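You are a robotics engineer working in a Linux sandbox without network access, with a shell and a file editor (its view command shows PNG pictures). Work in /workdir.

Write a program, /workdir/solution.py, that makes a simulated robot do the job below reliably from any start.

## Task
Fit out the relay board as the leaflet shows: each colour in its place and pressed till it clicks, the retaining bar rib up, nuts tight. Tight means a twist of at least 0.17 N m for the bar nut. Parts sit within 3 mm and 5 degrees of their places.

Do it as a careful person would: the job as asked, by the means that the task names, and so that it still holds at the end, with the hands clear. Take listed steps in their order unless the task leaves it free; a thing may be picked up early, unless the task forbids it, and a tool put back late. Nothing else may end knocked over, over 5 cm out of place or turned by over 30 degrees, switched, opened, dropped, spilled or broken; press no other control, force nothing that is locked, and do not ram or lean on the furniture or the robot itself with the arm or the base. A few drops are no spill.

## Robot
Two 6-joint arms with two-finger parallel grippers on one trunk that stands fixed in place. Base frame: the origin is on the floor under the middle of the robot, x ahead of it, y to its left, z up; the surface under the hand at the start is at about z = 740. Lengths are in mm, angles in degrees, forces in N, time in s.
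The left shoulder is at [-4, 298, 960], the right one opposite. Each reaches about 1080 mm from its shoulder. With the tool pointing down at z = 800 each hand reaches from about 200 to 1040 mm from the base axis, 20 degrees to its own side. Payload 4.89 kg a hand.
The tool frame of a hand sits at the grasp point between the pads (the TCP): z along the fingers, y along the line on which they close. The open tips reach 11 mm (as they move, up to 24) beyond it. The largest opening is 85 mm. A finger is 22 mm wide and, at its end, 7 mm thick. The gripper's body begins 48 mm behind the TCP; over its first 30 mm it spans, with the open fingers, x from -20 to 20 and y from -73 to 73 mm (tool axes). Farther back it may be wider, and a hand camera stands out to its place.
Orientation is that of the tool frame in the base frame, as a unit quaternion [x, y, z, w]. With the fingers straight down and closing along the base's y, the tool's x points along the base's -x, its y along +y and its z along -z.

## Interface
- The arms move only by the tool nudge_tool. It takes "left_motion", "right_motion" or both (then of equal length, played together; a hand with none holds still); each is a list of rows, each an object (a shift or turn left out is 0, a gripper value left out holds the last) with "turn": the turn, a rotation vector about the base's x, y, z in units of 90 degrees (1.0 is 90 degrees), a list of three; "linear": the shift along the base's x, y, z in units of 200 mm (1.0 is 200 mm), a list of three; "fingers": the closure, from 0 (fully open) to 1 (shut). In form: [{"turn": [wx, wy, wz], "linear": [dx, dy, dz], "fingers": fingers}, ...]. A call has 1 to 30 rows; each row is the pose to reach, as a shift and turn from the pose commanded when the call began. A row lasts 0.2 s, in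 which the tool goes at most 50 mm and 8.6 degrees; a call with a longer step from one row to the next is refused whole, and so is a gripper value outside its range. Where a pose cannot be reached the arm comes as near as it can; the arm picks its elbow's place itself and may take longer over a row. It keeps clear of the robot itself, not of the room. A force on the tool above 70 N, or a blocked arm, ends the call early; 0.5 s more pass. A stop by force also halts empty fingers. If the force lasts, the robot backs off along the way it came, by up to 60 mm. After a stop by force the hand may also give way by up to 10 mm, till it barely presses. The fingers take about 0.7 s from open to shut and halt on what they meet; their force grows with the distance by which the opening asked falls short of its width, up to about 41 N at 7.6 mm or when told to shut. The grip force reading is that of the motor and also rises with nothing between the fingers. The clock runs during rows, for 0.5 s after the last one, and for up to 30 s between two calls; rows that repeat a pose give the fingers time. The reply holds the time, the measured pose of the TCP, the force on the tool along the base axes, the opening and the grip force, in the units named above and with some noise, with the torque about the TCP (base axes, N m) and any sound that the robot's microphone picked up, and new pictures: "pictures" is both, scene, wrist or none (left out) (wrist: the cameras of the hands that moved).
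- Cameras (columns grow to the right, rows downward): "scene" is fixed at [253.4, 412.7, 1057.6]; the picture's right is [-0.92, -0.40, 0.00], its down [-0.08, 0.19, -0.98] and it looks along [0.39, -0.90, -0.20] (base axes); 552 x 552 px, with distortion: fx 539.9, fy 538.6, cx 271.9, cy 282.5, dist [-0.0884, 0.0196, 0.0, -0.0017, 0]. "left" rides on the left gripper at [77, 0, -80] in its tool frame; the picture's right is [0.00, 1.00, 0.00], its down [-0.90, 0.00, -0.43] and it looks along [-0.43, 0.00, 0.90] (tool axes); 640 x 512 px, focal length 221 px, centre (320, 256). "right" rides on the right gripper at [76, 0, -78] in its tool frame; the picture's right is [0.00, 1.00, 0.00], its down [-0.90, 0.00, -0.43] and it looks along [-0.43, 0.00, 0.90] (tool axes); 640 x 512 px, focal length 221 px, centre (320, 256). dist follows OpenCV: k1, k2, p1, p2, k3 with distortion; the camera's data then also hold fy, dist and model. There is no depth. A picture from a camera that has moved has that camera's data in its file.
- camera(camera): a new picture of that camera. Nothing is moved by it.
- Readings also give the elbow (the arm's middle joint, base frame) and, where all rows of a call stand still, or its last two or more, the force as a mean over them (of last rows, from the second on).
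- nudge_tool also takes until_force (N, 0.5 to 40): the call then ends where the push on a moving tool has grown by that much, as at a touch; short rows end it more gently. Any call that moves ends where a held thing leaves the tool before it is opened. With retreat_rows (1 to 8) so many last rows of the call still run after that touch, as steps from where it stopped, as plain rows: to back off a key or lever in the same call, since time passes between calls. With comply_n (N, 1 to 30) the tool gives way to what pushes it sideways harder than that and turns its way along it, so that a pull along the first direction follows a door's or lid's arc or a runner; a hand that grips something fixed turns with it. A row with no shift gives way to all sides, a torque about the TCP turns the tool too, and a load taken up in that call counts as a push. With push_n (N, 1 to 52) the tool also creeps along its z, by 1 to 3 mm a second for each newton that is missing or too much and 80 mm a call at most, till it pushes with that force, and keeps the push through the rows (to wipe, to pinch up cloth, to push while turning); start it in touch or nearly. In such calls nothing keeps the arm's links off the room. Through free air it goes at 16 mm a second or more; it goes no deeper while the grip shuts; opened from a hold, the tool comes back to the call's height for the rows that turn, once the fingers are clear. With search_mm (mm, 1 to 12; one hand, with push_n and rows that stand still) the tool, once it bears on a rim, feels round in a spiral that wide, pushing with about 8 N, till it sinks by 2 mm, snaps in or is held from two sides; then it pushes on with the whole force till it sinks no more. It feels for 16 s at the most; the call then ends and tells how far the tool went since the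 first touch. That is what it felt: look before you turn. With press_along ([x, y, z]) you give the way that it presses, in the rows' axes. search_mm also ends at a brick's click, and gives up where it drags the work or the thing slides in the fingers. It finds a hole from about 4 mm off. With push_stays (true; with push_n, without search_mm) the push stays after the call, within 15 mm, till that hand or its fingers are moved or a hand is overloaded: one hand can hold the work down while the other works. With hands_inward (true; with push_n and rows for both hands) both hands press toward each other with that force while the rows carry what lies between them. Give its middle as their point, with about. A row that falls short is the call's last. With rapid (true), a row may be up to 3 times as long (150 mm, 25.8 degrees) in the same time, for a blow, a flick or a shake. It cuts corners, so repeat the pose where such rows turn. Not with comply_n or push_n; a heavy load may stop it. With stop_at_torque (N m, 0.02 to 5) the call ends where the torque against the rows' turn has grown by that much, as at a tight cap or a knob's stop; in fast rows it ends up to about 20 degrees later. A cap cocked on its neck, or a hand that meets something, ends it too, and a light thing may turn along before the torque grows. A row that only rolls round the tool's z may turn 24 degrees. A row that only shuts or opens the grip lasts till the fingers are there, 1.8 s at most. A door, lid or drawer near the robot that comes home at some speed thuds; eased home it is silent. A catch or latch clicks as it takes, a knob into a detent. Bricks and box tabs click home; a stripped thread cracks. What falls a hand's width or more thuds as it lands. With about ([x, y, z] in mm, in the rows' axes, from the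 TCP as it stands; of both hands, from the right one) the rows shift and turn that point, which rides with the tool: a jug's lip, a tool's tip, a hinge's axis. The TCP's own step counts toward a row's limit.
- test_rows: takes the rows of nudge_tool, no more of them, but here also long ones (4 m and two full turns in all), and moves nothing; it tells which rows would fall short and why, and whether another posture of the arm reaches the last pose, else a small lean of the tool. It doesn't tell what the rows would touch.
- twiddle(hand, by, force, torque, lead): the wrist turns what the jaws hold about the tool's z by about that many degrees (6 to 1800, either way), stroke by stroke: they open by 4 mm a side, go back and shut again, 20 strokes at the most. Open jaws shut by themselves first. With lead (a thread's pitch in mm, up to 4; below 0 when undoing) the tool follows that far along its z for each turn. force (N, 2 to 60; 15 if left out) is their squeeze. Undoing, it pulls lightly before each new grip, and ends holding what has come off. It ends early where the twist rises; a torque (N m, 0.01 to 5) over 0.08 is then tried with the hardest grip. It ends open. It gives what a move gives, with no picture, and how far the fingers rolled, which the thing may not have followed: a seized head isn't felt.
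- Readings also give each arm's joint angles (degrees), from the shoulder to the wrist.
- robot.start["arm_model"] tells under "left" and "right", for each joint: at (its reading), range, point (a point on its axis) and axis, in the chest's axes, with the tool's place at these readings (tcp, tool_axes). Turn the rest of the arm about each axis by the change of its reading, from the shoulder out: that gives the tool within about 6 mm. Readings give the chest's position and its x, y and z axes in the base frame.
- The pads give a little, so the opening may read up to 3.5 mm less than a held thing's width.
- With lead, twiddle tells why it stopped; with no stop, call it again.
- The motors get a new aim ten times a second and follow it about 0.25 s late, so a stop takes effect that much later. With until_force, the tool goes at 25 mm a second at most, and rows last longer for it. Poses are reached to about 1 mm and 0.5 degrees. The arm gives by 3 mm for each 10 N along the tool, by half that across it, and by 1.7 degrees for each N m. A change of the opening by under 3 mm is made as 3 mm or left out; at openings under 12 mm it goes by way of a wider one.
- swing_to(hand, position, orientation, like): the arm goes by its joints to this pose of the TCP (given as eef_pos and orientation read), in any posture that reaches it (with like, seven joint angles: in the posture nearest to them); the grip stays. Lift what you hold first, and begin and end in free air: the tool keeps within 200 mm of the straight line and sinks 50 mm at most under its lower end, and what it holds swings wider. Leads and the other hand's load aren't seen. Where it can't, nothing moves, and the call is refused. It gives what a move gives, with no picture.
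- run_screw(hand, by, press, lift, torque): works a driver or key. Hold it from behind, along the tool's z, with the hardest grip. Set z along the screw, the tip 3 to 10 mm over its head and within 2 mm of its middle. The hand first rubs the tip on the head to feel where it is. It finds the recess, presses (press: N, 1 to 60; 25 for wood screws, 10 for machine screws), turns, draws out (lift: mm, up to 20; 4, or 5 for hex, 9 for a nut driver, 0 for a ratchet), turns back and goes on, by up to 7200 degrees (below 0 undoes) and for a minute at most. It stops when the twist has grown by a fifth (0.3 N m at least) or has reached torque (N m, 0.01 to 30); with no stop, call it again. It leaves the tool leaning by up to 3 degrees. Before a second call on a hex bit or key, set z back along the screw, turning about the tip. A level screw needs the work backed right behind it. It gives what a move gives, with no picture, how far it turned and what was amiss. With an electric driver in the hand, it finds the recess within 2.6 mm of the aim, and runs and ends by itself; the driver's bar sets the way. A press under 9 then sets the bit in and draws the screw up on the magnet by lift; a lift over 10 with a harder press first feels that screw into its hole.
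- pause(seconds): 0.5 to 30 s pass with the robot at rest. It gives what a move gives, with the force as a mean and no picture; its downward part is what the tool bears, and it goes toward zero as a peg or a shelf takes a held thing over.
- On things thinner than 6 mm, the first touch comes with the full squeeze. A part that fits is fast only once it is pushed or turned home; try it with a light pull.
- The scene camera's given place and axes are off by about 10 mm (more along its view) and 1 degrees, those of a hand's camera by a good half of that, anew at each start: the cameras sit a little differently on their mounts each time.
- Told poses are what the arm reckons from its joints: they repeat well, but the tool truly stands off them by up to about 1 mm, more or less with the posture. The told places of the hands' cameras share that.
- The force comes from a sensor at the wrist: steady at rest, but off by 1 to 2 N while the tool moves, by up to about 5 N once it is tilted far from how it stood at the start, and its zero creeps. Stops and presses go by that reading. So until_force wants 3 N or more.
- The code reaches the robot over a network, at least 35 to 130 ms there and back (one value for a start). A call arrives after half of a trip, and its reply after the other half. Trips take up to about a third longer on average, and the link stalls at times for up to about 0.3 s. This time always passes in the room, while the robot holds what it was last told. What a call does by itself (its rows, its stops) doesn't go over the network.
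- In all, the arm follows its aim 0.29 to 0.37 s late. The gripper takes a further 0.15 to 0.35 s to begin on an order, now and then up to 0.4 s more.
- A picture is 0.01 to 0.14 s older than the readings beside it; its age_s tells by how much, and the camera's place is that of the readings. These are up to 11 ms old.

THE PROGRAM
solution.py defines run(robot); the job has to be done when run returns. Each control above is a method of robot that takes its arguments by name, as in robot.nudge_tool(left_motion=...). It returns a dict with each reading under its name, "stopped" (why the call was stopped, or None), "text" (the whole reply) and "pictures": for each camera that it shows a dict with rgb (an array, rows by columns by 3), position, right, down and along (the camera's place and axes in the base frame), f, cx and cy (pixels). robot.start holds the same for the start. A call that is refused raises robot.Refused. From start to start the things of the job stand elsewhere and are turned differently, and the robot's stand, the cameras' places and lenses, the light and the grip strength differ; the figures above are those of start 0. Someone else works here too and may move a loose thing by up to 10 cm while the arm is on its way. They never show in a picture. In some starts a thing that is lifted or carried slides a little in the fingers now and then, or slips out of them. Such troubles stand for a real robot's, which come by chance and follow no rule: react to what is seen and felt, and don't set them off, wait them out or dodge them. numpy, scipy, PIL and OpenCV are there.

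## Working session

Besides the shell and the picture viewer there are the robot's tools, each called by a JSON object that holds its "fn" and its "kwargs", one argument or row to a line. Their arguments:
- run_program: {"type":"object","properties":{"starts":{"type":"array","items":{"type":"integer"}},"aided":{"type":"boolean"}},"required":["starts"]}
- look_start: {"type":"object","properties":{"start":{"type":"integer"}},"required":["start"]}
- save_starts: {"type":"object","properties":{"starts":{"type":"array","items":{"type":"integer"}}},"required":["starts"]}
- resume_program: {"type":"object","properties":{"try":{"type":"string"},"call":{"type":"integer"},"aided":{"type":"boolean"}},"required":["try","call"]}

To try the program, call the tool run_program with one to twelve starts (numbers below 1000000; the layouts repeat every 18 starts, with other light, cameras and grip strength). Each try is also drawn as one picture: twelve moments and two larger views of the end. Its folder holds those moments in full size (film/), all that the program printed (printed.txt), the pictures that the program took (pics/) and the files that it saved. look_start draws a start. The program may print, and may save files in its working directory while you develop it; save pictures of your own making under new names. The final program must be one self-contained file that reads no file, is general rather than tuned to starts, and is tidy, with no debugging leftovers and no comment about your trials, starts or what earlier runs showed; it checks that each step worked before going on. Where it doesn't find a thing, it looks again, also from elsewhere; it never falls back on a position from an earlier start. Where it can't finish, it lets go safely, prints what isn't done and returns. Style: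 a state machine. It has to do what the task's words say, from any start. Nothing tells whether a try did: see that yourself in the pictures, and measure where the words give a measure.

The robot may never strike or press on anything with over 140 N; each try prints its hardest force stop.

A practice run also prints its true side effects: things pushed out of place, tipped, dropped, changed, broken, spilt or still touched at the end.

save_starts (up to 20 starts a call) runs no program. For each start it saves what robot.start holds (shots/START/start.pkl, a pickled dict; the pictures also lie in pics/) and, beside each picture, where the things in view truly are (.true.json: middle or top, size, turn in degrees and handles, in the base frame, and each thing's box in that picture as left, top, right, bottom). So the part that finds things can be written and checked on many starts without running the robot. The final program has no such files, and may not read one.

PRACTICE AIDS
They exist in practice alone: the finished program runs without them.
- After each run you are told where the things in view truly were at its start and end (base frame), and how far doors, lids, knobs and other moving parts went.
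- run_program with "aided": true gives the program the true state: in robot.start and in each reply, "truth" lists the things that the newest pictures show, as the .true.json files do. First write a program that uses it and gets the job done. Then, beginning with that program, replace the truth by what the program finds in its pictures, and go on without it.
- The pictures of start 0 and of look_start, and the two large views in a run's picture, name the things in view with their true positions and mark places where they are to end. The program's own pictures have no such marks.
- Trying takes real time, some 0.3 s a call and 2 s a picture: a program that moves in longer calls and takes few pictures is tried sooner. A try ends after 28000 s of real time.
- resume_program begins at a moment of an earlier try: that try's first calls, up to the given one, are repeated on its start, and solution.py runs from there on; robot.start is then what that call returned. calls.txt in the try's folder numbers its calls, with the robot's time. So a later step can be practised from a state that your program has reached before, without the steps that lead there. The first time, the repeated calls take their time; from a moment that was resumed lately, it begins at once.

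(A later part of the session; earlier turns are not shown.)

```bash
cd /workdir; cp -r dev/src bak/src_09; cat dev/build.sh dev/py; cat dev/log.py; cat dev/stress.py; cat dev/mc.py; cat dev/plan_test.py
```

```text
#!/bin/bash
# usage: build.sh [extra.py]   -> solution.py (with the extra appended) and dev/core.py
cd /workdir
cat dev/src/*.py > dev/core.py
cat dev/core.py "$@" > solution.py
#!/bin/bash
OMP_NUM_THREADS=1 OPENBLAS_NUM_THREADS=1 PYTHONPATH=/workdir/dev:$PYTHONPATH exec python3 "$@"


# ---- development logging
import pickle, time, traceback
np.set_printoptions(precision=1, suppress=True, linewidth=200)
LOG = open('log.txt', 'w')
SHOTS = []
CLOCK = [0.0]
STATE, JOB, TRUTH = [''], [None], {}
def log(*a):
    print(f'{CLOCK[0]:7.1f}', *a, file=LOG, flush=True)
_read = Arm.read
def read(self, reply):
    r = _read(self, reply)
    CLOCK[0] = reply.get('clock', 0)
    extra = [l[:200] for l in reply.get('text', '').split('\n') if l and not l.startswith(('left', 'right', 'chest', 'clock', 'pictures', 'truth'))]
    if reply is not self.robot.start: Arm.calls = getattr(Arm, 'calls', 0) + 1
    extra = [l for l in extra if not l.startswith(('hardest', 'stops so'))]
    if 'strokes' in reply: extra.append(repr(reply.get('fingers rolled')))
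    job = JOB[0]
    where = origin(self.pose)
    if job and job.plan and STATE[0] not in ('take', 'approach', 'map_table'):
        where = f'{STATE[0]} off {(origin(job.held_pose) - origin(job.plan.target))} turn {length(turn_between(job.held_pose, job.plan.target)):.1f}'
    if extra and reply is not self.robot.start: log('      .', where, 'op', self.opening, extra)
    return r
Arm.read = read
_view = Arm.view
def view(self):
    v = _view(self)
    ok, jpg = cv2.imencode('.png', np.asarray(self.reply['pictures'][self.hand]['rgb'])[..., ::-1])
    pic = {k: w for k, w in self.reply['pictures'][self.hand].items() if k != 'rgb'}
    v.number = len(SHOTS); SHOTS.append(0)
    job = JOB[0]; b = job and job.bench
    TRUTH['now'] = self.reply.get('truth') or []
    with open('views.pkl', 'ab') as f:
        pickle.dump(dict(n=v.number, png=jpg, picture=pic, tool=v.tool, opening=v.opening, mount=self.mount, state=STATE[0], clock=CLOCK[0], truth=self.reply.get('truth'),
            part=job and job.part and (job.part.kind.name, job.part.colour, job.part.pose), plan=job and job.plan and dict(vars(job.plan)),
            parts=b and [(p.kind.name, p.colour, p.pose, p.flat, p.fitted, p is b.held) for p in b.parts], step=job and job.todo and (job.step.kind.name, job.step.colour),
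            board=b and b.board, white=b and b.palette and b.palette.white), f)
    return v
Arm.view = view
def true_err(kind, colour, pose):
    key = {'bar': 'retaining', 'nut': 'bar nut', 'pillar': 'pillar'}.get(kind.name, f'{colour} {kind.name}')
    ts = [t for t in TRUTH.get('now', []) if key in t['name'] and 'centre' in t]
    if not ts or pose is None: return ''
    mid = kind.middle(pose); t = min(ts, key=lambda t: length(mid - t['centre']))
    return f"err {mid - t['centre']}"
def true_tilt(part):
    ts = [t for t in TRUTH.get('now', []) if 'centre' in t]
    t = ts and min(ts, key=lambda t: length(part.middle - t['centre']))
    return f"TILT {part} {t['tilt']} {t['foot_top_z']}" if t else ''
_refine = refine
def refine(views, kind, colour, pose, spread, axes=np.eye(4), *a, **k):
    p, r = _refine(views, kind, colour, pose, spread, axes, *a, **k)
    if STATE[0] in ('approach', 'carry', 'check'):
        log(f'   refine {STATE[0]} {kind.name} v{views[0].number} {r:.2f} shift', (kind.middle(p) - kind.middle(pose)) @ axes[:3, :3], 'turn', turn_between(pose, p) @ axes[:3, :3], true_err(kind, colour, p))
    return p, r
def spy(name):
    fn = globals()[name]
    def f(*a):
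        p, r = fn(*a)
        if STATE[0] in ('search', 'study'):
            kind, colour = (BAR, 'metal') if 'bar' in name else (a[2], a[3]) if 'stray' in name else (a[1], a[2])
            if p is not None and not (STATE[0] == 'search' and name.startswith('fit')): log(f'   {name} {colour} {kind.name} v{a[0][0].number} {r:.2f} at', place(invert(JOB[0].bench.table), kind.middle(p)[None])[0], f'z-row {p[2, :3].round(2).tolist()}', true_err(kind, colour, p))
        return p, r
    globals()[name] = f
for _n in ('find_stray', 'find_bar', 'fit_bar', 'fit_flat', 'fit_freely'): spy(_n)
def wrap_state(name):
    fn = getattr(Job, name)
    @functools.wraps(fn)
    def state(self, *a):
        JOB[0] = self; STATE[0] = name; t0 = time.process_time()
        try:
            nxt = fn(self, *a)
        except Exception as e:
            log(name, 'RAISED', repr(e)[:100], 'call', getattr(Arm, 'calls', 0))
            if not isinstance(e, (Trouble, self.robot.Refused)): log(traceback.format_exc())
            if name == 'make_room' and self.bench.map:
                b = self.bench
                pickle.dump(dict(map=vars(b.map), board=b.board, hand=self.arm.hand, mount=self.arm.mount, pose=self.arm.pose, clutter=b.clutter, parts=[(p.kind.name, p.colour, p.pose, p.flat, p.fitted, p is self.part) for p in b.parts]), open('stuck.pkl', 'wb'))
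            raise
        info = ''
        if name in ('choose', 'make_room', 'put_aside') and self.plan and self.part and nxt in (self.approach, self.carry):
            p = self.plan; T = invert(self.bench.table)
            info = f'{self.part} at {place(T, self.part.middle[None])[0].round()} up {self.part.pose[2,2]:.1f} w{p.width:.0f} gap{p.room[0]:.0f} lean {lean(self.part.pose @ p.grip):.0f}>{lean(p.target @ p.grip):.0f} ' + ('FINAL' if p.final else f'to {origin(T @ p.target)[:2].round()} up {p.target[2,2]:.0f}')
        elif name == 'map_table':
            info = f'board {origin(self.bench.board)} {heading(self.bench.board):.2f} mount {origin(self.arm.mount)} parts {len(self.bench.parts)}'
        elif name == 'study': info = f'flat {self.part.flat}'
        elif name == 'check': info = true_tilt(self.part)
        elif name == 'set_down': info = f'flat {self.part.flat}'
        elif self.arm: info = f'{origin(self.arm.pose)} op {self.arm.opening}'
        log(name, info, f'[{time.process_time() - t0:.1f}s #{getattr(Arm, "calls", 0)}]')
        return nxt
    setattr(Job, name, state)
for _n, _f in list(vars(Job).items()):
    if callable(_f) and _f.__doc__ and _n not in ('feel_table', 'run', 'let_go', 'adopt', 'above_target', 'lower_to_entry'): wrap_state(_n)
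_print = print
def print(*a, **k):
    if 'file' in k: return _print(*a, **k)
    log('PRINT', *a)
    if str(a[0]).startswith('not done') and not TRUTH.get('said'): _print(f'{CLOCK[0]:.0f}', str(' '.join(map(str, a)))[:90]); TRUTH['said'] = 1


# ---- development: drop parts on the board on purpose
RNG = np.random.default_rng(int(abs(time.time() * 1000)) % 100000)
DROPPED = set()
CHANCE = {'relay': 0.3, 'fuse': 0.4, 'terminal': 0.4, 'pillar': 0.5, 'bar': 0.6, 'nut': 0.5}
_carry = Job.carry
def carry(self):
    bench, arm, part, plan = self.bench, self.arm, self.part, self.plan
    if plan.final and id(self.step) not in DROPPED:
        DROPPED.add(id(self.step))
        if RNG.random() < CHANCE[part.kind.name]:
            goal = shift(z=max(HOVER, self.step.entry + 20)) @ plan.target @ plan.grip
            way = route(arm, bench.space(), arm.pose, goal, [round(arm.opening)], place(invert(plan.grip), part.kind.shape.surface))
            if way is not None:
                local = place(invert(bench.board), origin(way))
                over = np.flatnonzero((abs(local[:, 0]) < 90) & (abs(local[:, 1]) < 140))
                k = max(int(RNG.choice(over)) - 1, 1)
                if k > 20: arm.follow(way[:k - 10]); way, k = way[k - 10:], 10
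                poses = list(way[:k + 4]) + [way[:k + 4][-1]] * 2
                rows = [{'linear': ((origin(p) - origin(arm.pose)) / 200).tolist(), 'turn': (turn_between(arm.pose, p) / 90).tolist(), 'fingers': 1.0 if n < k else closure(plan.width + 10)} for n, p in enumerate(poses)]
                arm.read(self.robot.nudge_tool(**{arm.hand + '_motion': rows}))
                log('DROP', part, 'at', place(invert(bench.table), origin(arm.pose)[None])[0])
                raise Trouble('dropped on purpose')
    return _carry(self)
carry.__name__ = 'carry'
Job.carry = carry
SETBACKS = 7
_after = Job.after_setback
def after(self, state):
    if self.setbacks >= SETBACKS and self.bench and self.bench.parts and not self.bench.held and len(self.todo) > 1 and self.step.kind not in (PILLAR, BAR):
        log('SKIP', self.todo.pop(0)); _print('skipped a step')
        self.bench.parts = [p for p in self.bench.parts if p.fitted or p.flat or p.kind is BAR]
        self.setbacks = self.vain_searches = 0; self.part = None
    return _after(self, state)
Job.after_setback = after
from data import *
import sys,types
def setup(s):
    e=pickle.load(open(f'/workdir/data/det{s}.pkl','rb'))
    robot=types.SimpleNamespace(start=pickle.load(open(f'/workdir/shots/{s}/start.pkl','rb')))
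    arm=Arm(robot,e['hand']); arm.mount=pickle.load(open(f'/workdir/data/{s}.pkl','rb'))['mount']; b=Bench(arm,e['board']); b.map=e['map0']
    arm.pose=b.board@shift(z=200)@DOWN
    for n,ps in e['res'].items(): b.parts+=[Part(*kind_of(n),p) for p in ps]
    return arm,b
def chain(arm,b,part,goal):
    out=[]
    for k in range(6):
        plan=None
        for rooms in ((ROOMY,NARROW),(TIGHT,)):
            for pose in part.kind.readings(part.pose):
                plan=b.planner(part).plan(pose,goal,rooms)
                if plan: part.pose=pose; break
            if plan: break
        if not plan: return out+['NONE']
        arm.pose=hover(plan.target@plan.grip); part.pose=plan.target
        if plan.final: return out+['F']
        if abs(part.pose[2,:3]).max()<0.999: part.pose=shift(*part.middle[:2],b.level)@turn(Z,heading(plan.target@invert(plan.rest)))@part.kind.rests[1][0]
        out.append('xyz'[abs(part.pose[2,:3]).argmax()]+('-' if part.pose[2,2]<-.9 else ''))
    return out+['LOOP']
if __name__=='__main__':
  N=int(sys.argv[1])
  for s in map(int,sys.argv[2:]):
    arm,b=setup(s); rng=np.random.default_rng(s); res=[]; t0=time.time()
    for step in leaflet():
        part=min((p for p in b.loose if (p.kind,p.colour)==(step.kind,step.colour)),key=lambda p:length(p.middle-origin(b.board@step.place)))
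        b.map.heights[b.outline(part,12)]=0 if False else b.other_heights()[b.outline(part,12)]
        home=part.middle.copy(); goal=b.board@step.place
        for n in range(N if step.kind is not BAR else 0):
            sp=b.space([part])
            for _ in range(200):
                t=rng.random()**2; spot=home*(1-t)+origin(goal)*t+rng.normal(0,35,3); rests=part.kind.rests; ri=rng.integers(len(rests))
                pose=shift(spot[0],spot[1],b.level)@turn(Z,rng.uniform(0,360))@rests[ri][0]
                room,inl=sp.room(place(pose,part.kind.shape.surface)[None])
                if room[0]>2 and inl[0]>1: break
            else: continue
            part.pose=pose; arm.pose=b.board@shift(z=200)@DOWN
            o=chain(arm,b,part,goal)
            if o[-1]!='F': print('  ',s,step,'rest',ri,place(invert(b.table),part.kind.middle(pose)[None])[0][:2].round(),'room %.0f inl %.0f'%(room[0],inl[0]),o,flush=True); pickle.dump((s,str(step),pose),open(f'/tmp/mc_{s}_{len(res)}.pkl','wb'))
            res.append(o)
        part.pose=goal; part.fitted=True
    print(s,len(res),collections.Counter(len(o) if o[-1]=='F' else o[-1] for o in res),round(time.time()-t0),flush=True)
from data import *
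import sys,types
for s in map(int,sys.argv[1:]):
    e=pickle.load(open(f'/workdir/data/det{s}.pkl','rb'))
    robot=types.SimpleNamespace(start=pickle.load(open(f'/workdir/shots/{s}/start.pkl','rb')))
    arm=Arm(robot,e['hand']); arm.mount=load(s)['mount']; b=Bench(arm,e['board']); b.map=e['map0']
    arm.pose=b.board@shift(z=200)@DOWN
    for n,ps in e['res'].items(): b.parts+=[Part(*kind_of(n),p) for p in ps]
    out=[];t0=time.time()
    def go(pose,ops,load=None,without=None):
        w=route(arm,b.space(),arm.pose,pose,ops,load)
        if w is None: out.append('NOWAY'); pickle.dump((arm.pose,pose,ops,load,b.space().heights),open(f'/tmp/noway{s}_{len(out)}.pkl','wb'))
        arm.pose=pose; return 0 if w is None else len(w)
    def do(part,plan):
        tool=part.pose@plan.grip
        n=go(hover(tool),[plan.opening]); b.pick_up(part)
        n+=go(shift(z=max(48,step.entry+20) if plan.final else 48)@plan.target@plan.grip,[plan.width],place(invert(plan.grip),part.kind.shape.surface))
        b.held=None; part.pose=plan.target; part.fitted=plan.final
        tag={ROOMY:'',NARROW:'n',TIGHT:'T'}[plan.room]
        if plan.final: out.append('F'+tag)
        else: out.append(f"{'S' if abs(plan.target[2,2])>.9 else 'L'}{tag}({lean(tool):.0f},{lean(plan.target@plan.grip):.0f},w{plan.width:.0f})")
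        if n>60: out.append(f'[{n}]')
    bar=[p for p in b.parts if p.kind is BAR][0]; d=loadp(s); bar.pose=fit_bar(views_of(d["views"],bar.middle,4,110),bar.pose,b.ground())[0]
    if (b.outline(bar,0)&footprint(rectangle(*CIRCUIT_HALF))).any():
        plan=Planner(arm,b.space([bar]),BAR).plan(bar.pose,None,(ROOMY,NARROW,TIGHT))
        out.append('bar aside:')
        if plan: do(bar,plan)
        else: out.append('NONE')
    for step in leaflet():
        out.append('|'+step.kind.name[0])
        for k in range(4):
            cands=[p for p in b.parts if p.kind is step.kind and p.colour==step.colour and not p.fitted]
            cands.sort(key=lambda p:length(p.middle-origin(arm.pose)))
            for rooms in ((ROOMY,NARROW),(TIGHT,)):
                for part in cands:
                    plan=Planner(arm,b.space([part]),part.kind).plan(part.pose,b.board@step.place,rooms)
                    if plan: break
                if plan: break
            if not plan:
                out.append(f'NONE@{place(invert(b.table),part.middle[None])[0].round()}'); part.fitted=True; b.map.heights[b.outline(part,8)]=0; part.pose=b.board@step.place; break
            do(part,plan)
            if plan.final: break
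    print(s,' '.join(out),round(time.time()-t0),flush=True)
```

```bash
cd /workdir/dev; (timeout 550 ./py plan_test.py 0 1 2 3 4 5 6 7 8 > /tmp/pt1.txt 2>&1 &) ; timeout 550 ./py plan_test.py 9 10 11 12 13 14 15 16 17 > /tmp/pt2.txt 2>&1; sleep 5; cat /tmp/pt1.txt /tmp/pt2.txt | cut -c1-420
```

```text
0 |r S(30,60,w28) F |r S(30,60,w28) F |r S(40,50,w28) F |r S(30,60,w28) F |f S(25,65,w25) F |f S(25,65,w25) F |f S(25,65,w25) F |t S(25,65,w23) F |t L(0,0,w23) S(25,65,w23) F |t L(0,0,w24) S(25,65,w23) F |t S(35,55,w23) F |p F |p F |b F |n F |n F 46
1 bar aside: S(7,0,w14) |r S(20,70,w28) F |r L(0,0,w41) S(40,50,w28) F |r S(25,65,w28) F |r S(30,60,w28) F |f L(0,0,w25) S(25,65,w25) F |f S(25,65,w25) F |f S(25,65,w25) F |t S(25,65,w23) F |t L(0,0,w23) S(25,65,w23) F |t S(25,65,w23) F |t L(0,0,w23) S(25,65,w23) F |p F |p S(10,10,w16) F |b F |n S(5,5,w24) F |n S(20,20,w24) F 69
2 |r L(0,0,w28) S(30,60,w28) F |r L(0,0,w28) S(35,55,w28) F |r S(40,50,w28) F |r S(40,50,w28) F |f S(45,45,w25) F |f S(25,65,w25) F |f L(5,5,w27) S(25,65,w25) F |t L(0,0,w24) S(25,65,w23) F |t S(25,65,w23) F |t L(10,10,w23) S(25,65,w23) F |t L(40,40,w24) S(25,65,w23) F |p S(20,20,w16) F |p S(25,25,w16) F |b F |n F |n S(20,20,w24) F 64
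3 |r S(30,60,w28) F |r S(25,65,w28) F |r L(0,0,w28) S(40,50,w28) F |r S(25,65,w28) F |f S(25,65,w25) F |f L(0,0,w27) S(25,65,w25) F |f Sn(25,65,w25) F |t L(0,0,w23) S(25,65,w23) F |t S(25,65,w23) F |t L(0,0,w24) S(25,65,w23) F |t L(5,5,w24) S(25,65,w23) F |p F |p F |b F |n F |n F 42
4 |r S(40,50,w28) F |r S(40,50,w28) F |r S(30,60,w28) F |r S(30,60,w28) F |f S(25,65,w25) F |f S(25,65,w25) F |f S(25,65,w25) F |t S(25,65,w23) F |t L(0,0,w23) S(25,65,w23) F |t L(0,0,w23) S(25,65,w23) F |t S(25,65,w23) F |p F |p F |b F |n F |n S(10,10,w24) F 42
5 |r S(30,60,w28) F |r S(40,50,w28) F |r L(50,50,w41) [63] S(35,55,w28) F |r S(30,60,w28) F |f S(25,65,w25) F |f S(25,65,w25) F |f L(5,5,w25) S(25,65,w25) F |t L(5,5,w24) S(25,65,w23) F |t L(5,5,w24) S(25,65,w23) F |t L(10,10,w24) S(25,65,w23) F |t L(25,25,w24) S(25,65,w23) F |p F |p F |b F |n F |n S(10,10,w24) F 49
6 |r S(30,60,w28) F |r S(35,55,w28) F |r S(30,60,w28) F |r S(40,50,w28) F |f L(0,0,w25) S(25,65,w25) F |f S(25,65,w25) F |f S(25,65,w25) F |t L(0,0,w24) S(25,65,w23) F |t S(25,65,w23) F |t S(25,65,w23) F |t S(25,65,w23) F |p F |p F |b ST(48,10,w14) F |n F |n F 44
7 |r S(30,60,w28) F |r S(40,50,w28) F |r S(25,65,w28) F |r S(30,60,w28) F |f S(25,65,w25) F |f S(25,65,w25) F |f L(5,5,w25) S(25,65,w25) F |t L(0,0,w24) S(25,65,w23) F |t L(0,0,w23) S(25,65,w23) F |t S(25,65,w23) F |t L(15,15,w24) S(25,65,w23) F |p F |p F |b F |n S(5,5,w24) F |n S(25,25,w24) F 54
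9 |r L(0,0,w41) S(30,60,w28) F |r S(25,65,w28) F |r S(30,60,w28) F |r S(35,55,w28) F |f S(25,65,w25) F |f S(40,50,w25) F |f S(25,65,w25) F |t S(25,65,w23) F |t S(25,65,w23) F |t S(25,65,w23) F |t L(20,20,w24) S(25,65,w23) F |p F |p S(10,10,w16) F |b Sn(43,20,w14) F |n F |n F 57
10 |r S(30,60,w28) F |r S(40,50,w28) F |r S(30,60,w28) F |r S(30,60,w28) F |f Sn(25,65,w25) F |f S(25,65,w25) F |f S(25,65,w25) F |t L(0,0,w23) S(25,65,w23) F |t S(25,65,w23) F |t L(0,0,w24) S(25,65,w23) F |t S(25,65,w23) F |p F |p F |b F |n F |n F 48
11 bar aside: S(13,0,w14) |r S(30,60,w28) F |r S(25,65,w28) F |r S(30,60,w28) F |r S(35,55,w28) F |f L(0,0,w25) S(25,65,w25) F |f S(25,65,w25) F |f S(25,65,w25) F |t S(30,60,w23) F |t S(25,65,w23) F |t S(25,65,w23) F |t L(5,5,w23) S(25,65,w23) F |p F |p F |b F |n F |n F 51
12 |r L(0,0,w41) S(30,60,w28) F |r S(40,50,w28) F |r S(40,50,w28) F |r L(0,0,w28) S(30,60,w28) F |f S(25,65,w25) [69] F |f S(25,65,w25) F |f L(0,0,w25) S(25,65,w25) F |t S(25,65,w23) F |t S(25,65,w23) F |t S(25,65,w23) F |t S(25,65,w23) F |p F |p S(5,5,w16) F |b F |n F |n F 52
13 |r L(20,20,w28) S(40,50,w28) F |r S(40,50,w28) F |r S(30,60,w28) F |r S(40,50,w28) F |f S(25,65,w25) F |f S(25,65,w25) F |f S(25,65,w25) F |t S(25,65,w23) F |t L(0,0,w23) S(25,65,w23) F |t Sn(25,65,w23) F |t L(0,0,w23) S(25,65,w23) F |p F |p F |b F |n F |n F 42
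14 |r S(30,60,w28) F |r S(40,50,w28) F |r L(5,5,w28) S(40,50,w28) F |r S(40,50,w28) F |f L(0,0,w27) S(25,65,w25) F |f L(0,0,w27) S(25,65,w25) F |f S(25,65,w25) F |t S(45,45,w23) F |t S(25,65,w23) F |t S(25,65,w23) F |t L(15,15,w24) S(25,65,w23) F |p F |p F |b F |n F |n F 37
15 bar aside: S(0,0,w14) |r S(35,55,w28) F |r S(25,65,w28) F |r S(40,50,w28) F |r L(0,0,w28) S(40,50,w28) F |f S(25,65,w25) F |f S(45,45,w25) F |f S(45,45,w25) F |t L(0,0,w23) S(25,65,w23) F |t S(25,65,w23) F |t S(50,40,w23) F |t S(25,65,w23) F |p F |p S(10,10,w16) F |b F |n F |n S(20,20,w24) F 42
16 bar aside: S(0,0,w14) |r S(30,60,w28) F |r S(35,55,w28) F |r S(40,50,w28) F |r L(0,0,w28) S(30,60,w28) F |f L(0,0,w27) S(25,65,w25) F |f S(25,65,w25) F |f S(25,65,w25) F |t L(5,5,w23) S(25,65,w23) F |t L(0,0,w24) S(25,65,w23) F |t L(5,5,w23) S(25,65,w23) F |t S(25,65,w23) F |p F |p F |b F |n F |n F 52
17 |r L(0,0,w28) S(40,50,w28) F |r L(0,0,w41) S(30,60,w28) F |r S(30,60,w28) F |r S(40,50,w28) F |f Sn(25,65,w25) F |f S(45,45,w25) F |f S(30,60,w25) F |t Ln(5,5,w24) S(25,65,w23) F |t S(25,65,w23) F |t L(25,25,w24) S(25,65,w23) F |t S(25,65,w23) F |p F |p F |b S(2,0,w14) F |n F |n F 52
```

```bash
cd /workdir; sleep 20; tail -1 /tmp/pt1.txt | cut -c1-420; dev/build.sh; md5sum solution.py
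```

```text
8 |r S(25,65,w28) F |r S(30,60,w28) F |r S(30,60,w28) F |r S(40,50,w28) F |f Sn(45,45,w25) F |f S(25,65,w25) F |f S(25,65,w25) F |t L(5,5,w24) S(25,65,w23) F |t S(30,60,w23) F |t L(5,5,w24) S(25,65,w23) F |t S(25,65,w23) F |p F |p F |b F |n F |n S(15,15,w24) F 51
8721b515aba47f40975d29c2297d2504  solution.py
```

{"fn": "run_program", "kwargs": {
  "starts": [250,251,252,253,254,255]
}}

```text
start 250: the program ran to its end; ended at 179 s after 54 calls; force stops 0; side effects: none; picture: runs/029_start250/film.png
truly, at the start (base frame, mm): retaining bar middle [565.0, -204.0, 761.0], turned 40.0 degrees; pillar middle [542.0, -434.0, 762.0], turned 94.0 degrees; pillar middle [719.0, -376.0, 762.0], turned 143.0 degrees; orange relay middle [769.0, -429.0, 750.0], turned 8.0 degrees; blue relay middle [591.0, -42.0, 750.0], turned -108.0 degrees; blue relay middle [728.0, -118.0, 750.0], turned 133.0 degrees; orange relay middle [755.0, -5.0, 750.0], turned 108.0 degrees; red fuse plug middle [530.0, -362.0, 746.0], turned -39.0 degrees; yellow fuse plug middle [684.0, -11.0, 746.0], turned 60.0 degrees; brown fuse plug middle [509.0, -75.0, 746.0], turned 144.0 degrees; green terminal block middle [534.0, -516.0, 748.0], turned -2.0 degrees; green terminal block middle [763.0, -375.0, 748.0], turned -52.0 degrees; grey terminal block middle [532.0, -631.0, 748.0], turned 27.0 degrees; green terminal block middle [589.0, -660.0, 748.0], turned 160.0 degrees; bar nut middle [469.0, -497.0, 748.0], turned 110.0 degrees; bar nut middle [634.0, -519.0, 748.0], turned 70.0 degrees
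truly, at the end (base frame, mm): retaining bar middle [565.0, -204.0, 761.0], turned 40.0 degrees; pillar middle [542.0, -434.0, 762.0], turned 94.0 degrees; pillar middle [719.0, -376.0, 762.0], turned 143.0 degrees; orange relay middle [769.0, -429.0, 750.0], turned 8.0 degrees; blue relay middle [591.0, -42.0, 750.0], turned -108.0 degrees; blue relay middle [728.0, -118.0, 750.0], turned 133.0 degrees; orange relay middle [755.0, -5.0, 750.0], turned 108.0 degrees; red fuse plug middle [530.0, -362.0, 746.0], turned -39.0 degrees; yellow fuse plug middle [684.0, -11.0, 746.0], turned 60.0 degrees; brown fuse plug middle [509.0, -75.0, 746.0], turned 144.0 degrees; green terminal block middle [534.0, -516.0, 748.0], turned -2.0 degrees; green terminal block middle [763.0, -375.0, 748.0], turned -52.0 degrees; grey terminal block middle [532.0, -631.0, 748.0], turned 27.0 degrees; green terminal block middle [589.0, -660.0, 748.0], turned 160.0 degrees; bar nut middle [469.0, -497.0, 748.0], turned 110.0 degrees; bar nut middle [634.0, -519.0, 748.0], turned 70.0 degrees
confirm_board: that is not the board
find_board: a move was stopped: stopped in row 5 (right hand): the arm was blocked; the commanded pose is now the measured one
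find_board: a move was stopped: stopped in row 2 (right hand): the arm was blocked (forearm on something outside); the commanded pose is now the measured one
find_board: a move was stopped: stopped in row 2 (right hand): the arm was blocked (forearm on something outside); the commanded pose is now the measured one
find_board: a move was stopped: stopped in row 5 (right hand): the arm was blocked; the commanded pose is now the measured one
find_board: a move was stopped: stopped in row 4 (right hand): the arm was blocked; the commanded pose is now the measured one
find_board: the board is not in sight
find_board: the board is not in sight
find_board: the board is not in sight
find_board: a move was stopped: stopped in row 5 (right hand): the arm was blocked (forearm on something outside); the commanded pose is now the measured one
find_board: a move was stopped: stopped in row 5 (right hand): the arm was blocked (forearm on something outside); the commanded pose is now the measured one
find_board: the board is not in sight
find_board: the board is not in sight
find_board: the board is not in sight
find_board: the board is not in sight
not done: orange relay in K1
not done: blue relay in K2
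not done: blue relay in K3
not done: orange relay in K4
not done: red fuse in F1
not done: yellow fuse in F2
not done: brown fuse in F3
not done: green terminal in X1
not done: green terminal in X2
not done: grey terminal in X3
not done: green terminal in X4
not done: white pillar on the left stud
not done: white pillar on the right stud
not done: metal bar on the pillars
not done: black nut on the left stud
not done: black nut on the right stud

start 251: the program ran to its end; ended at 1840 s after 494 calls; force stops 0; side effects: none; picture: runs/029_start251/film.png
truly, at the start (base frame, mm): retaining bar middle [512.0, -363.0, 749.0], turned 83.0 degrees; pillar middle [592.0, -204.0, 762.0], turned -54.0 degrees; pillar middle [622.0, -509.0, 762.0], turned 8.0 degrees; orange relay middle [811.0, -399.0, 750.0], turned -166.0 degrees; blue relay middle [714.0, -92.0, 750.0], turned -15.0 degrees; blue relay middle [736.0, -152.0, 750.0], turned 27.0 degrees; orange relay middle [607.0, -100.0, 750.0], turned 75.0 degrees; red fuse plug middle [666.0, -148.0, 746.0], turned 45.0 degrees; yellow fuse plug middle [569.0, -33.0, 746.0], turned 132.0 degrees; brown fuse plug middle [651.0, 40.0, 746.0], turned 32.0 degrees; green terminal block middle [583.0, -367.0, 748.0], turned 42.0 degrees; green terminal block middle [773.0, -496.0, 748.0], turned -113.0 degrees; grey terminal block middle [589.0, -267.0, 748.0], turned -179.0 degrees; green terminal block middle [759.0, -552.0, 748.0], turned 158.0 degrees; bar nut middle [600.0, -584.0, 748.0], turned 34.0 degrees; bar nut middle [782.0, -218.0, 748.0], turned -117.0 degrees
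truly, at the end (base frame, mm): retaining bar middle [722.0, -310.0, 806.0], turned 90.0 degrees; pillar middle [722.0, -201.0, 776.0], turned 22.0 degrees; pillar middle [722.0, -418.0, 776.0], turned 38.0 degrees; orange relay middle [722.0, -382.0, 774.0], turned 90.0 degrees; blue relay middle [722.0, -286.0, 774.0], turned -90.0 degrees; blue relay middle [722.0, -334.0, 774.0], turned -90.0 degrees; orange relay middle [722.0, -238.0, 774.0], turned -90.0 degrees; red fuse plug middle [675.0, -255.0, 767.0], turned -90.0 degrees; yellow fuse plug middle [675.0, -310.0, 767.0], turned 90.0 degrees; brown fuse plug middle [675.0, -365.0, 767.0], turned 90.0 degrees; green terminal block middle [632.0, -232.0, 766.0], turned -90.0 degrees; green terminal block middle [632.0, -284.0, 766.0], turned -90.0 degrees; grey terminal block middle [632.0, -336.0, 766.0], turned -90.0 degrees; green terminal block middle [632.0, -388.0, 766.0], turned -90.0 degrees; bar nut middle [722.0, -418.0, 812.0], turned 3.0 degrees; bar nut middle [722.0, -202.0, 812.0], turned -142.0 degrees
done: orange relay in K1
study: the blue relay is not where it seemed to be
done: blue relay in K2
done: blue relay in K3
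done: orange relay in K4
done: red fuse in F1
done: yellow fuse in F2
done: brown fuse in F3
done: green terminal in X1
done: green terminal in X2
done: grey terminal in X3
done: green terminal in X4
done: white pillar on the left stud
done: white pillar on the right stud
done: metal bar on the pillars
done: black nut on the left stud
done: black nut on the right stud

start 252: the program ran to its end; ended at 1696 s after 443 calls; force stops 0; side effects: none; picture: runs/029_start252/film.png
truly, at the start (base frame, mm): retaining bar middle [535.0, -360.0, 761.0], turned -90.0 degrees; pillar middle [489.0, -441.0, 762.0], turned -31.0 degrees; pillar middle [787.0, -342.0, 762.0], turned -14.0 degrees; orange relay middle [567.0, -181.0, 750.0], turned 43.0 degrees; blue relay middle [612.0, -105.0, 750.0], turned -140.0 degrees; blue relay middle [829.0, -233.0, 750.0], turned 47.0 degrees; orange relay middle [485.0, -123.0, 750.0], turned -95.0 degrees; red fuse plug middle [481.0, -373.0, 746.0], turned -13.0 degrees; yellow fuse plug middle [819.0, -398.0, 746.0], turned -30.0 degrees; brown fuse plug middle [739.0, -171.0, 746.0], turned -100.0 degrees; green terminal block middle [609.0, -706.0, 748.0], turned -91.0 degrees; green terminal block middle [634.0, -552.0, 748.0], turned -139.0 degrees; grey terminal block middle [714.0, -520.0, 748.0], turned 95.0 degrees; green terminal block middle [665.0, -603.0, 748.0], turned 54.0 degrees; bar nut middle [787.0, -538.0, 748.0], turned -151.0 degrees; bar nut middle [828.0, -488.0, 748.0], turned -149.0 degrees
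truly, at the end (base frame, mm): retaining bar middle [722.0, -359.0, 806.0], turned -90.0 degrees; pillar middle [722.0, -468.0, 776.0], turned 0.0 degrees; pillar middle [722.0, -252.0, 776.0], turned 67.0 degrees; orange relay middle [722.0, -288.0, 774.0], turned -90.0 degrees; blue relay middle [722.0, -384.0, 774.0], turned -90.0 degrees; blue relay middle [722.0, -336.0, 774.0], turned -90.0 degrees; orange relay middle [722.0, -432.0, 774.0], turned 90.0 degrees; red fuse plug middle [675.0, -305.0, 767.0], turned -90.0 degrees; yellow fuse plug middle [675.0, -360.0, 767.0], turned -91.0 degrees; brown fuse plug middle [675.0, -415.0, 767.0], turned -90.0 degrees; green terminal block middle [632.0, -438.0, 766.0], turned -89.0 degrees; green terminal block middle [632.0, -282.0, 766.0], turned -90.0 degrees; grey terminal block middle [632.0, -386.0, 766.0], turned -90.0 degrees; green terminal block middle [632.0, -334.0, 766.0], turned -90.0 degrees; bar nut middle [722.0, -468.0, 812.0], turned 158.0 degrees; bar nut middle [722.0, -252.0, 812.0], turned -94.0 degrees
done: orange relay in K1
done: blue relay in K2
done: blue relay in K3
done: orange relay in K4
done: red fuse in F1
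done: yellow fuse in F2
done: brown fuse in F3
done: green terminal in X1
done: green terminal in X2
done: grey terminal in X3
done: green terminal in X4
done: white pillar on the left stud
done: white pillar on the right stud
done: metal bar on the pillars
done: black nut on the left stud
done: black nut on the right stud

start 253: the program ran to its end; ended at 1917 s after 514 calls; force stops 0; side effects: none; picture: runs/029_start253/film.png
truly, at the start (base frame, mm): retaining bar middle [577.0, -500.0, 758.0], turned 132.0 degrees; pillar middle [499.0, -713.0, 762.0], turned -132.0 degrees; pillar middle [462.0, -662.0, 762.0], turned -103.0 degrees; orange relay middle [739.0, -264.0, 750.0], turned -3.0 degrees; blue relay middle [729.0, -325.0, 750.0], turned 108.0 degrees; blue relay middle [618.0, -174.0, 750.0], turned 80.0 degrees; orange relay middle [539.0, -97.0, 750.0], turned -11.0 degrees; red fuse plug middle [754.0, -463.0, 746.0], turned 61.0 degrees; yellow fuse plug middle [441.0, -141.0, 746.0], turned -107.0 degrees; brown fuse plug middle [720.0, -150.0, 746.0], turned -10.0 degrees; green terminal block middle [441.0, -569.0, 748.0], turned 39.0 degrees; green terminal block middle [539.0, -688.0, 748.0], turned -90.0 degrees; grey terminal block middle [665.0, -651.0, 748.0], turned 135.0 degrees; green terminal block middle [428.0, -470.0, 748.0], turned 98.0 degrees; bar nut middle [720.0, -729.0, 748.0], turned 164.0 degrees; bar nut middle [737.0, -655.0, 748.0], turned -83.0 degrees
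truly, at the end (base frame, mm): retaining bar middle [672.0, -359.0, 806.0], turned -90.0 degrees; pillar middle [672.0, -467.0, 776.0], turned -86.0 degrees; pillar middle [672.0, -252.0, 776.0], turned 18.0 degrees; orange relay middle [672.0, -432.0, 774.0], turned -90.0 degrees; blue relay middle [672.0, -336.0, 774.0], turned -90.0 degrees; blue relay middle [672.0, -384.0, 774.0], turned -90.0 degrees; orange relay middle [672.0, -288.0, 774.0], turned -90.0 degrees; red fuse plug middle [625.0, -305.0, 767.0], turned -90.0 degrees; yellow fuse plug middle [625.0, -360.0, 767.0], turned -90.0 degrees; brown fuse plug middle [625.0, -415.0, 767.0], turned -90.0 degrees; green terminal block middle [582.0, -334.0, 766.0], turned -90.0 degrees; green terminal block middle [582.0, -438.0, 766.0], turned -90.0 degrees; grey terminal block middle [582.0, -386.0, 766.0], turned -90.0 degrees; green terminal block middle [582.0, -282.0, 766.0], turned -90.0 degrees; bar nut middle [672.0, -468.0, 812.0], turned 173.0 degrees; bar nut middle [672.0, -252.0, 812.0], turned 170.0 degrees
done: orange relay in K1
done: blue relay in K2
done: blue relay in K3
done: orange relay in K4
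done: red fuse in F1
done: yellow fuse in F2
done: brown fuse in F3
done: green terminal in X1
done: green terminal in X2
done: grey terminal in X3
done: green terminal in X4
done: white pillar on the left stud
done: white pillar on the right stud
done: metal bar on the pillars
done: black nut on the left stud
done: black nut on the right stud

start 254: the program ran to its end; ended at 2141 s after 570 calls; force stops 0; side effects: none; picture: runs/029_start254/film.png
truly, at the start (base frame, mm): retaining bar middle [704.0, 194.0, 761.0], turned -45.0 degrees; pillar middle [1029.0, 190.0, 762.0], turned 47.0 degrees; pillar middle [1019.0, 272.0, 762.0], turned -21.0 degrees; orange relay middle [921.0, 355.0, 750.0], turned 135.0 degrees; blue relay middle [848.0, 421.0, 750.0], turned 84.0 degrees; blue relay middle [540.0, 332.0, 750.0], turned -160.0 degrees; orange relay middle [641.0, 168.0, 750.0], turned 84.0 degrees; red fuse plug middle [691.0, 480.0, 746.0], turned 122.0 degrees; yellow fuse plug middle [623.0, 373.0, 746.0], turned -3.0 degrees; brown fuse plug middle [637.0, 615.0, 746.0], turned -177.0 degrees; green terminal block middle [664.0, 416.0, 748.0], turned -2.0 degrees; green terminal block middle [781.0, 51.0, 748.0], turned 86.0 degrees; grey terminal block middle [880.0, 148.0, 748.0], turned 95.0 degrees; green terminal block middle [1054.0, 227.0, 748.0], turned -60.0 degrees; bar nut middle [996.0, 109.0, 748.0], turned 64.0 degrees; bar nut middle [739.0, 94.0, 748.0], turned 51.0 degrees
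truly, at the end (base frame, mm): retaining bar middle [835.0, 327.0, 806.0], turned -45.0 degrees; pillar middle [913.0, 250.0, 776.0], turned 65.0 degrees; pillar middle [759.0, 403.0, 776.0], turned 83.0 degrees; orange relay middle [887.0, 276.0, 774.0], turned -45.0 degrees; blue relay middle [819.0, 344.0, 774.0], turned -45.0 degrees; blue relay middle [853.0, 310.0, 774.0], turned -45.0 degrees; orange relay middle [785.0, 378.0, 774.0], turned -45.0 degrees; red fuse plug middle [764.0, 332.0, 767.0], turned -45.0 degrees; yellow fuse plug middle [803.0, 293.0, 767.0], turned 135.0 degrees; brown fuse plug middle [842.0, 255.0, 767.0], turned -45.0 degrees; green terminal block middle [717.0, 318.0, 766.0], turned -45.0 degrees; green terminal block middle [754.0, 281.0, 766.0], turned -45.0 degrees; grey terminal block middle [791.0, 245.0, 766.0], turned -45.0 degrees; green terminal block middle [827.0, 208.0, 766.0], turned -46.0 degrees; bar nut middle [912.0, 250.0, 812.0], turned 49.0 degrees; bar nut middle [759.0, 403.0, 812.0], turned 98.0 degrees
study: the orange relay is not where it seemed to be
done: orange relay in K1
done: blue relay in K2
done: blue relay in K3
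done: orange relay in K4
done: red fuse in F1
done: yellow fuse in F2
take: a move was stopped: stopped in row 7 (left hand): the held thing left the tool; the commanded pose is now the measured one
take: a move was stopped: stopped in row 6 (left hand): the held thing left the tool; the commanded pose is now the measured one
done: brown fuse in F3
done: green terminal in X1
done: green terminal in X2
done: grey terminal in X3
done: green terminal in X4
done: white pillar on the left stud
done: white pillar on the right stud
done: metal bar on the pillars
done: black nut on the left stud
done: black nut on the right stud

start 255: the program ran to its end; ended at 2054 s after 544 calls; force stops 0; side effects: none; picture: runs/029_start255/film.png
truly, at the start (base frame, mm): retaining bar middle [448.0, -393.0, 747.0], turned 83.0 degrees; pillar middle [534.0, -227.0, 762.0], turned 150.0 degrees; pillar middle [504.0, -575.0, 762.0], turned 132.0 degrees; orange relay middle [569.0, -104.0, 750.0], turned 39.0 degrees; blue relay middle [742.0, -332.0, 750.0], turned -159.0 degrees; blue relay middle [715.0, -144.0, 750.0], turned -106.0 degrees; orange relay middle [614.0, 22.0, 750.0], turned 165.0 degrees; red fuse plug middle [642.0, -42.0, 746.0], turned -125.0 degrees; yellow fuse plug middle [529.0, -395.0, 746.0], turned 172.0 degrees; brown fuse plug middle [776.0, -267.0, 746.0], turned 2.0 degrees; green terminal block middle [635.0, -494.0, 748.0], turned 156.0 degrees; green terminal block middle [634.0, -600.0, 748.0], turned 0.0 degrees; grey terminal block middle [650.0, -553.0, 748.0], turned -13.0 degrees; green terminal block middle [727.0, -434.0, 748.0], turned -141.0 degrees; bar nut middle [705.0, -583.0, 748.0], turned -79.0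 degrees; bar nut middle [783.0, -422.0, 748.0], turned 171.0 degrees
truly, at the end (base frame, mm): retaining bar middle [672.0, -311.0, 806.0], turned 90.0 degrees; pillar middle [672.0, -202.0, 776.0], turned 172.0 degrees; pillar middle [672.0, -418.0, 776.0], turned 176.0 degrees; orange relay middle [672.0, -238.0, 774.0], turned -90.0 degrees; blue relay middle [672.0, -334.0, 774.0], turned 90.0 degrees; blue relay middle [672.0, -286.0, 774.0], turned 90.0 degrees; orange relay middle [672.0, -382.0, 774.0], turned -90.0 degrees; red fuse plug middle [625.0, -255.0, 767.0], turned -90.0 degrees; yellow fuse plug middle [625.0, -310.0, 767.0], turned -90.0 degrees; brown fuse plug middle [625.0, -365.0, 767.0], turned -90.0 degrees; green terminal block middle [582.0, -232.0, 766.0], turned -90.0 degrees; green terminal block middle [582.0, -388.0, 766.0], turned -90.0 degrees; grey terminal block middle [582.0, -336.0, 766.0], turned -90.0 degrees; green terminal block middle [582.0, -284.0, 766.0], turned -90.0 degrees; bar nut middle [672.0, -418.0, 812.0], turned -114.0 degrees; bar nut middle [672.0, -202.0, 812.0], turned -180.0 degrees
done: orange relay in K1
done: blue relay in K2
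carry: a move was stopped: stopped in row 5 (right hand): the held thing left the tool; the commanded pose is now the measured one
take: the fingers shut to 0 mm, not on the blue relay
done: blue relay in K3
done: orange relay in K4
done: red fuse in F1
done: yellow fuse in F2
done: brown fuse in F3
take: a move was stopped: stopped in row 7 (right hand): the held thing left the tool; the commanded pose is now the measured one
done: green terminal in X1
done: green terminal in X2
done: grey terminal in X3
done: green terminal in X4
take: a move was stopped: stopped in row 7 (right hand): the held thing left the tool; the commanded pose is now the measured one
done: white pillar on the left stud
done: white pillar on the right stud
done: metal bar on the pillars
done: black nut on the left stud
done: black nut on the right stud
```

View /workdir/runs/029_start250/film.png

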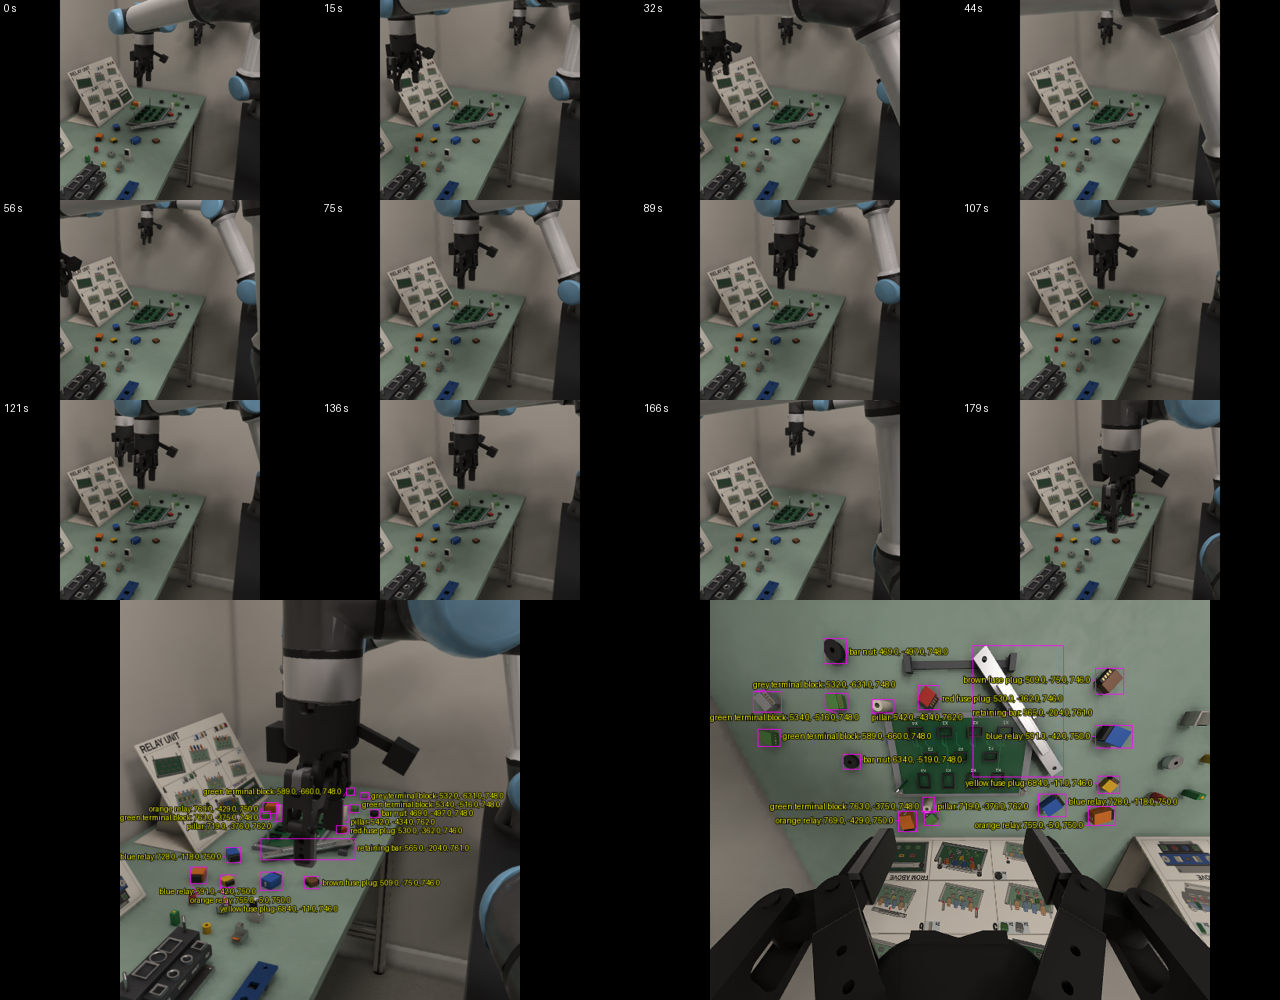

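```bash
cd /workdir/runs/029_start250; ls . pics | head -80; head -c 3000 calls.txt; cat /workdir/dev/rv.py /workdir/dev/data.py /workdir/dev/mont.py
```

```text
.:
calls.txt
film
film.png
pics
printed.txt
solution.py

pics:
000_left.json
000_left.png
000_right.json
000_right.png
000_scene.json
000_scene.png
002_left.json
002_left.png
004_left.json
004_left.png
005_left.json
005_left.png
007_right.json
007_right.png
008_right.json
008_right.png
009_right.json
009_right.png
011_right.json
011_right.png
012_right.json
012_right.png
014_right.json
014_right.png
015_left.json
015_left.png
017_left.json
017_left.png
018_left.json
018_left.png
020_left.json
020_left.png
021_left.json
021_left.png
023_left.json
023_left.png
024_left.json
024_left.png
026_left.json
026_left.png
027_left.json
027_left.png
029_left.json
029_left.png
030_right.json
030_right.png
032_left.json
032_left.png
033_left.json
033_left.png
035_left.json
035_left.png
036_right.json
036_right.png
038_right.json
038_right.png
039_right.json
039_right.png
041_right.json
041_right.png
042_right.json
042_right.png
044_right.json
044_right.png
046_right.json
046_right.png
047_right.json
047_right.png
049_right.json
049_right.png
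050_right.json
1 3.8 s nudge_tool
2 9.5 s nudge_tool
3 12.0 s nudge_tool
4 14.6 s nudge_tool
5 17.4 s nudge_tool
6 19.6 s nudge_tool
7 21.3 s nudge_tool
8 23.9 s nudge_tool
9 27.0 s nudge_tool
10 28.9 s nudge_tool
11 32.2 s nudge_tool
12 34.9 s nudge_tool
13 38.5 s nudge_tool
14 41.3 s nudge_tool
15 44.1 s nudge_tool
16 47.5 s nudge_tool
17 50.6 s nudge_tool
18 53.4 s nudge_tool
19 56.4 s nudge_tool
20 59.3 s nudge_tool
21 62.6 s nudge_tool
22 65.3 s nudge_tool
23 68.1 s nudge_tool
24 71.0 s nudge_tool
25 75.1 s nudge_tool
26 78.2 s nudge_tool
27 81.2 s nudge_tool
28 85.7 s nudge_tool
29 89.2 s nudge_tool
30 94.5 s nudge_tool
31 97.7 s nudge_tool
32 100.9 s nudge_tool
33 104.1 s nudge_tool
34 107.3 s nudge_tool
35 110.6 s nudge_tool
36 113.9 s nudge_tool
37 117.9 s nudge_tool
38 120.8 s nudge_tool
39 123.7 s nudge_tool
40 128.0 s nudge_tool
41 130.9 s nudge_tool
42 135.7 s nudge_tool
43 140.8 s nudge_tool
44 144.1 s nudge_tool
45 147.4 s nudge_tool
46 150.9 s nudge_tool
47 154.2 s nudge_tool
48 157.6 s nudge_tool
49 161.1 s nudge_tool
50 166.2 s nudge_tool
51 170.5 s nudge_tool
52 173.9 s nudge_tool
53 177.1 s nudge_tool
54 179.4 s nudge_tool
from data import *
import types
def views(run):
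    out=[]
    with open(f'/workdir/runs/{run}/views.pkl','rb') as f:
        while True:
            try: out.append(pickle.load(f))
            except EOFError: return out
def mkview(r,mount=None):
    pic=dict(r['picture'],rgb=cv2.imdecode(r['png'],1)[...,::-1])
    v=View(pic,r['tool'],r['mount'] if mount is None else mount,r['opening'])
    if r['white'] is not None:
        v.palette=Palette.__new__(Palette); v.palette.white=r['white']
    return v
def mkarm(s,hand='right'):
    return Arm(types.SimpleNamespace(start=pickle.load(open(f'/workdir/shots/{s%18}/start.pkl','rb'))),hand)
KINDS={k.name:k for k in (RELAY,FUSE,TERMINAL,PILLAR,NUT,BAR)}
import sys, glob, pickle, time; sys.path.insert(0,'/workdir/dev')
from core import *
from PIL import Image
np.set_printoptions(precision=2,suppress=True,linewidth=170)
def load(s):
    f=sorted(glob.glob(f'/workdir/data/{s}.pkl'))[-1]
    d=pickle.load(open(f,'rb'))
    d['views']=[]
    for sh in d['shots']:
        v=View(sh['picture'],sh['tool'],d['mount'],sh['opening']); v.tag=sh['tag']; d['views'].append(v)
    return d
def show(ims,cols,out='/tmp/m.png',gamma=1.0,scale=1):
    ims=[cv2.resize(np.clip(255*(np.clip(np.asarray(i,'f4'),0,255)/255)**gamma,0,255).astype('u1'),None,fx=scale,fy=scale,interpolation=cv2.INTER_CUBIC if scale>1 else cv2.INTER_AREA) for i in ims]
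    h=max(i.shape[0] for i in ims);w=max(i.shape[1] for i in ims)
    W=Image.new('RGB',(w*cols,h*((len(ims)+cols-1)//cols)))
    for k,i in enumerate(ims): W.paste(Image.fromarray(i),((k%cols)*w,(k//cols)*h))
    W.save(out)
def loadp(s,dz=0):
    d=load(s); p=Palette([v for v in d['views'] if v.tag=='board'],d['board']); d['palette']=p
    for v in d['views']: v.palette=p
    return d
def kind_of(name):
    w=name.split()
    if name=='retaining bar': return BAR,'metal'
    if name=='bar nut': return NUT,'black'
    if name=='pillar': return PILLAR,'white'
    return {'relay':RELAY,'fuse':FUSE,'terminal':TERMINAL}[w[1]],w[0]
def overlay(v,kind,pose,r=34,S=4):
    c=v.project(place(pose,kind.shape.middle[None]))[0]; lo=np.round(c).astype(int)-r
    im=cv2.resize(np.pad(v.rgb,((400,400),(400,400),(0,0)))[lo[1]+400:lo[1]+400+2*r,lo[0]+400:lo[0]+400+2*r],None,fx=S,fy=S,interpolation=cv2.INTER_CUBIC)
    pts,_=kind.shape.visible_edges(place(invert(pose),v.eye[None])[0])
    for q in (v.project(place(pose,pts))-lo+0.5)*S-0.5: cv2.circle(im,tuple(np.round(q).astype(int).tolist()),1,(255,0,255),-1)
    return im
def best_views(views,c,n=3,maxd=330):
    c=np.asarray(c,float)
    ring=c+circle(22,sides=6)
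    vs=[v for v in views if v.sees(ring).all() and length(v.eye-c)<maxd]
    vs.sort(key=lambda v:length(v.eye-c)*(1+length(v.eye[:2]-c[:2])/300))
    return vs[:n]
import sys
from PIL import Image
def mont(files,out,cols=2,scale=1.0,crop=None,rot=0):
    ims=[Image.open(f).convert('RGB') for f in files]
    if crop: ims=[i.crop(crop) for i in ims]
    if rot: ims=[i.rotate(rot) for i in ims]
    ims=[i.resize((int(i.width*scale),int(i.height*scale)),Image.LANCZOS) for i in ims]
    w=max(i.width for i in ims);h=max(i.height for i in ims)
    W=Image.new('RGB',(w*cols,h*((len(ims)+cols-1)//cols)))
    for k,i in enumerate(ims): W.paste(i,((k%cols)*w,(k//cols)*h))
    W.save(out)
if __name__=='__main__':
    import argparse
    p=argparse.ArgumentParser();p.add_argument('files',nargs='+');p.add_argument('-c',type=int,default=2);p.add_argument('-s',type=float,default=1);p.add_argument('-r',type=int,default=0);p.add_argument('--crop');p.add_argument('-o',default='/tmp/m.png')
    a=p.parse_args()
    mont(a.files,a.o,a.c,a.s,tuple(map(int,a.crop.split(','))) if a.crop else None,a.r)
```

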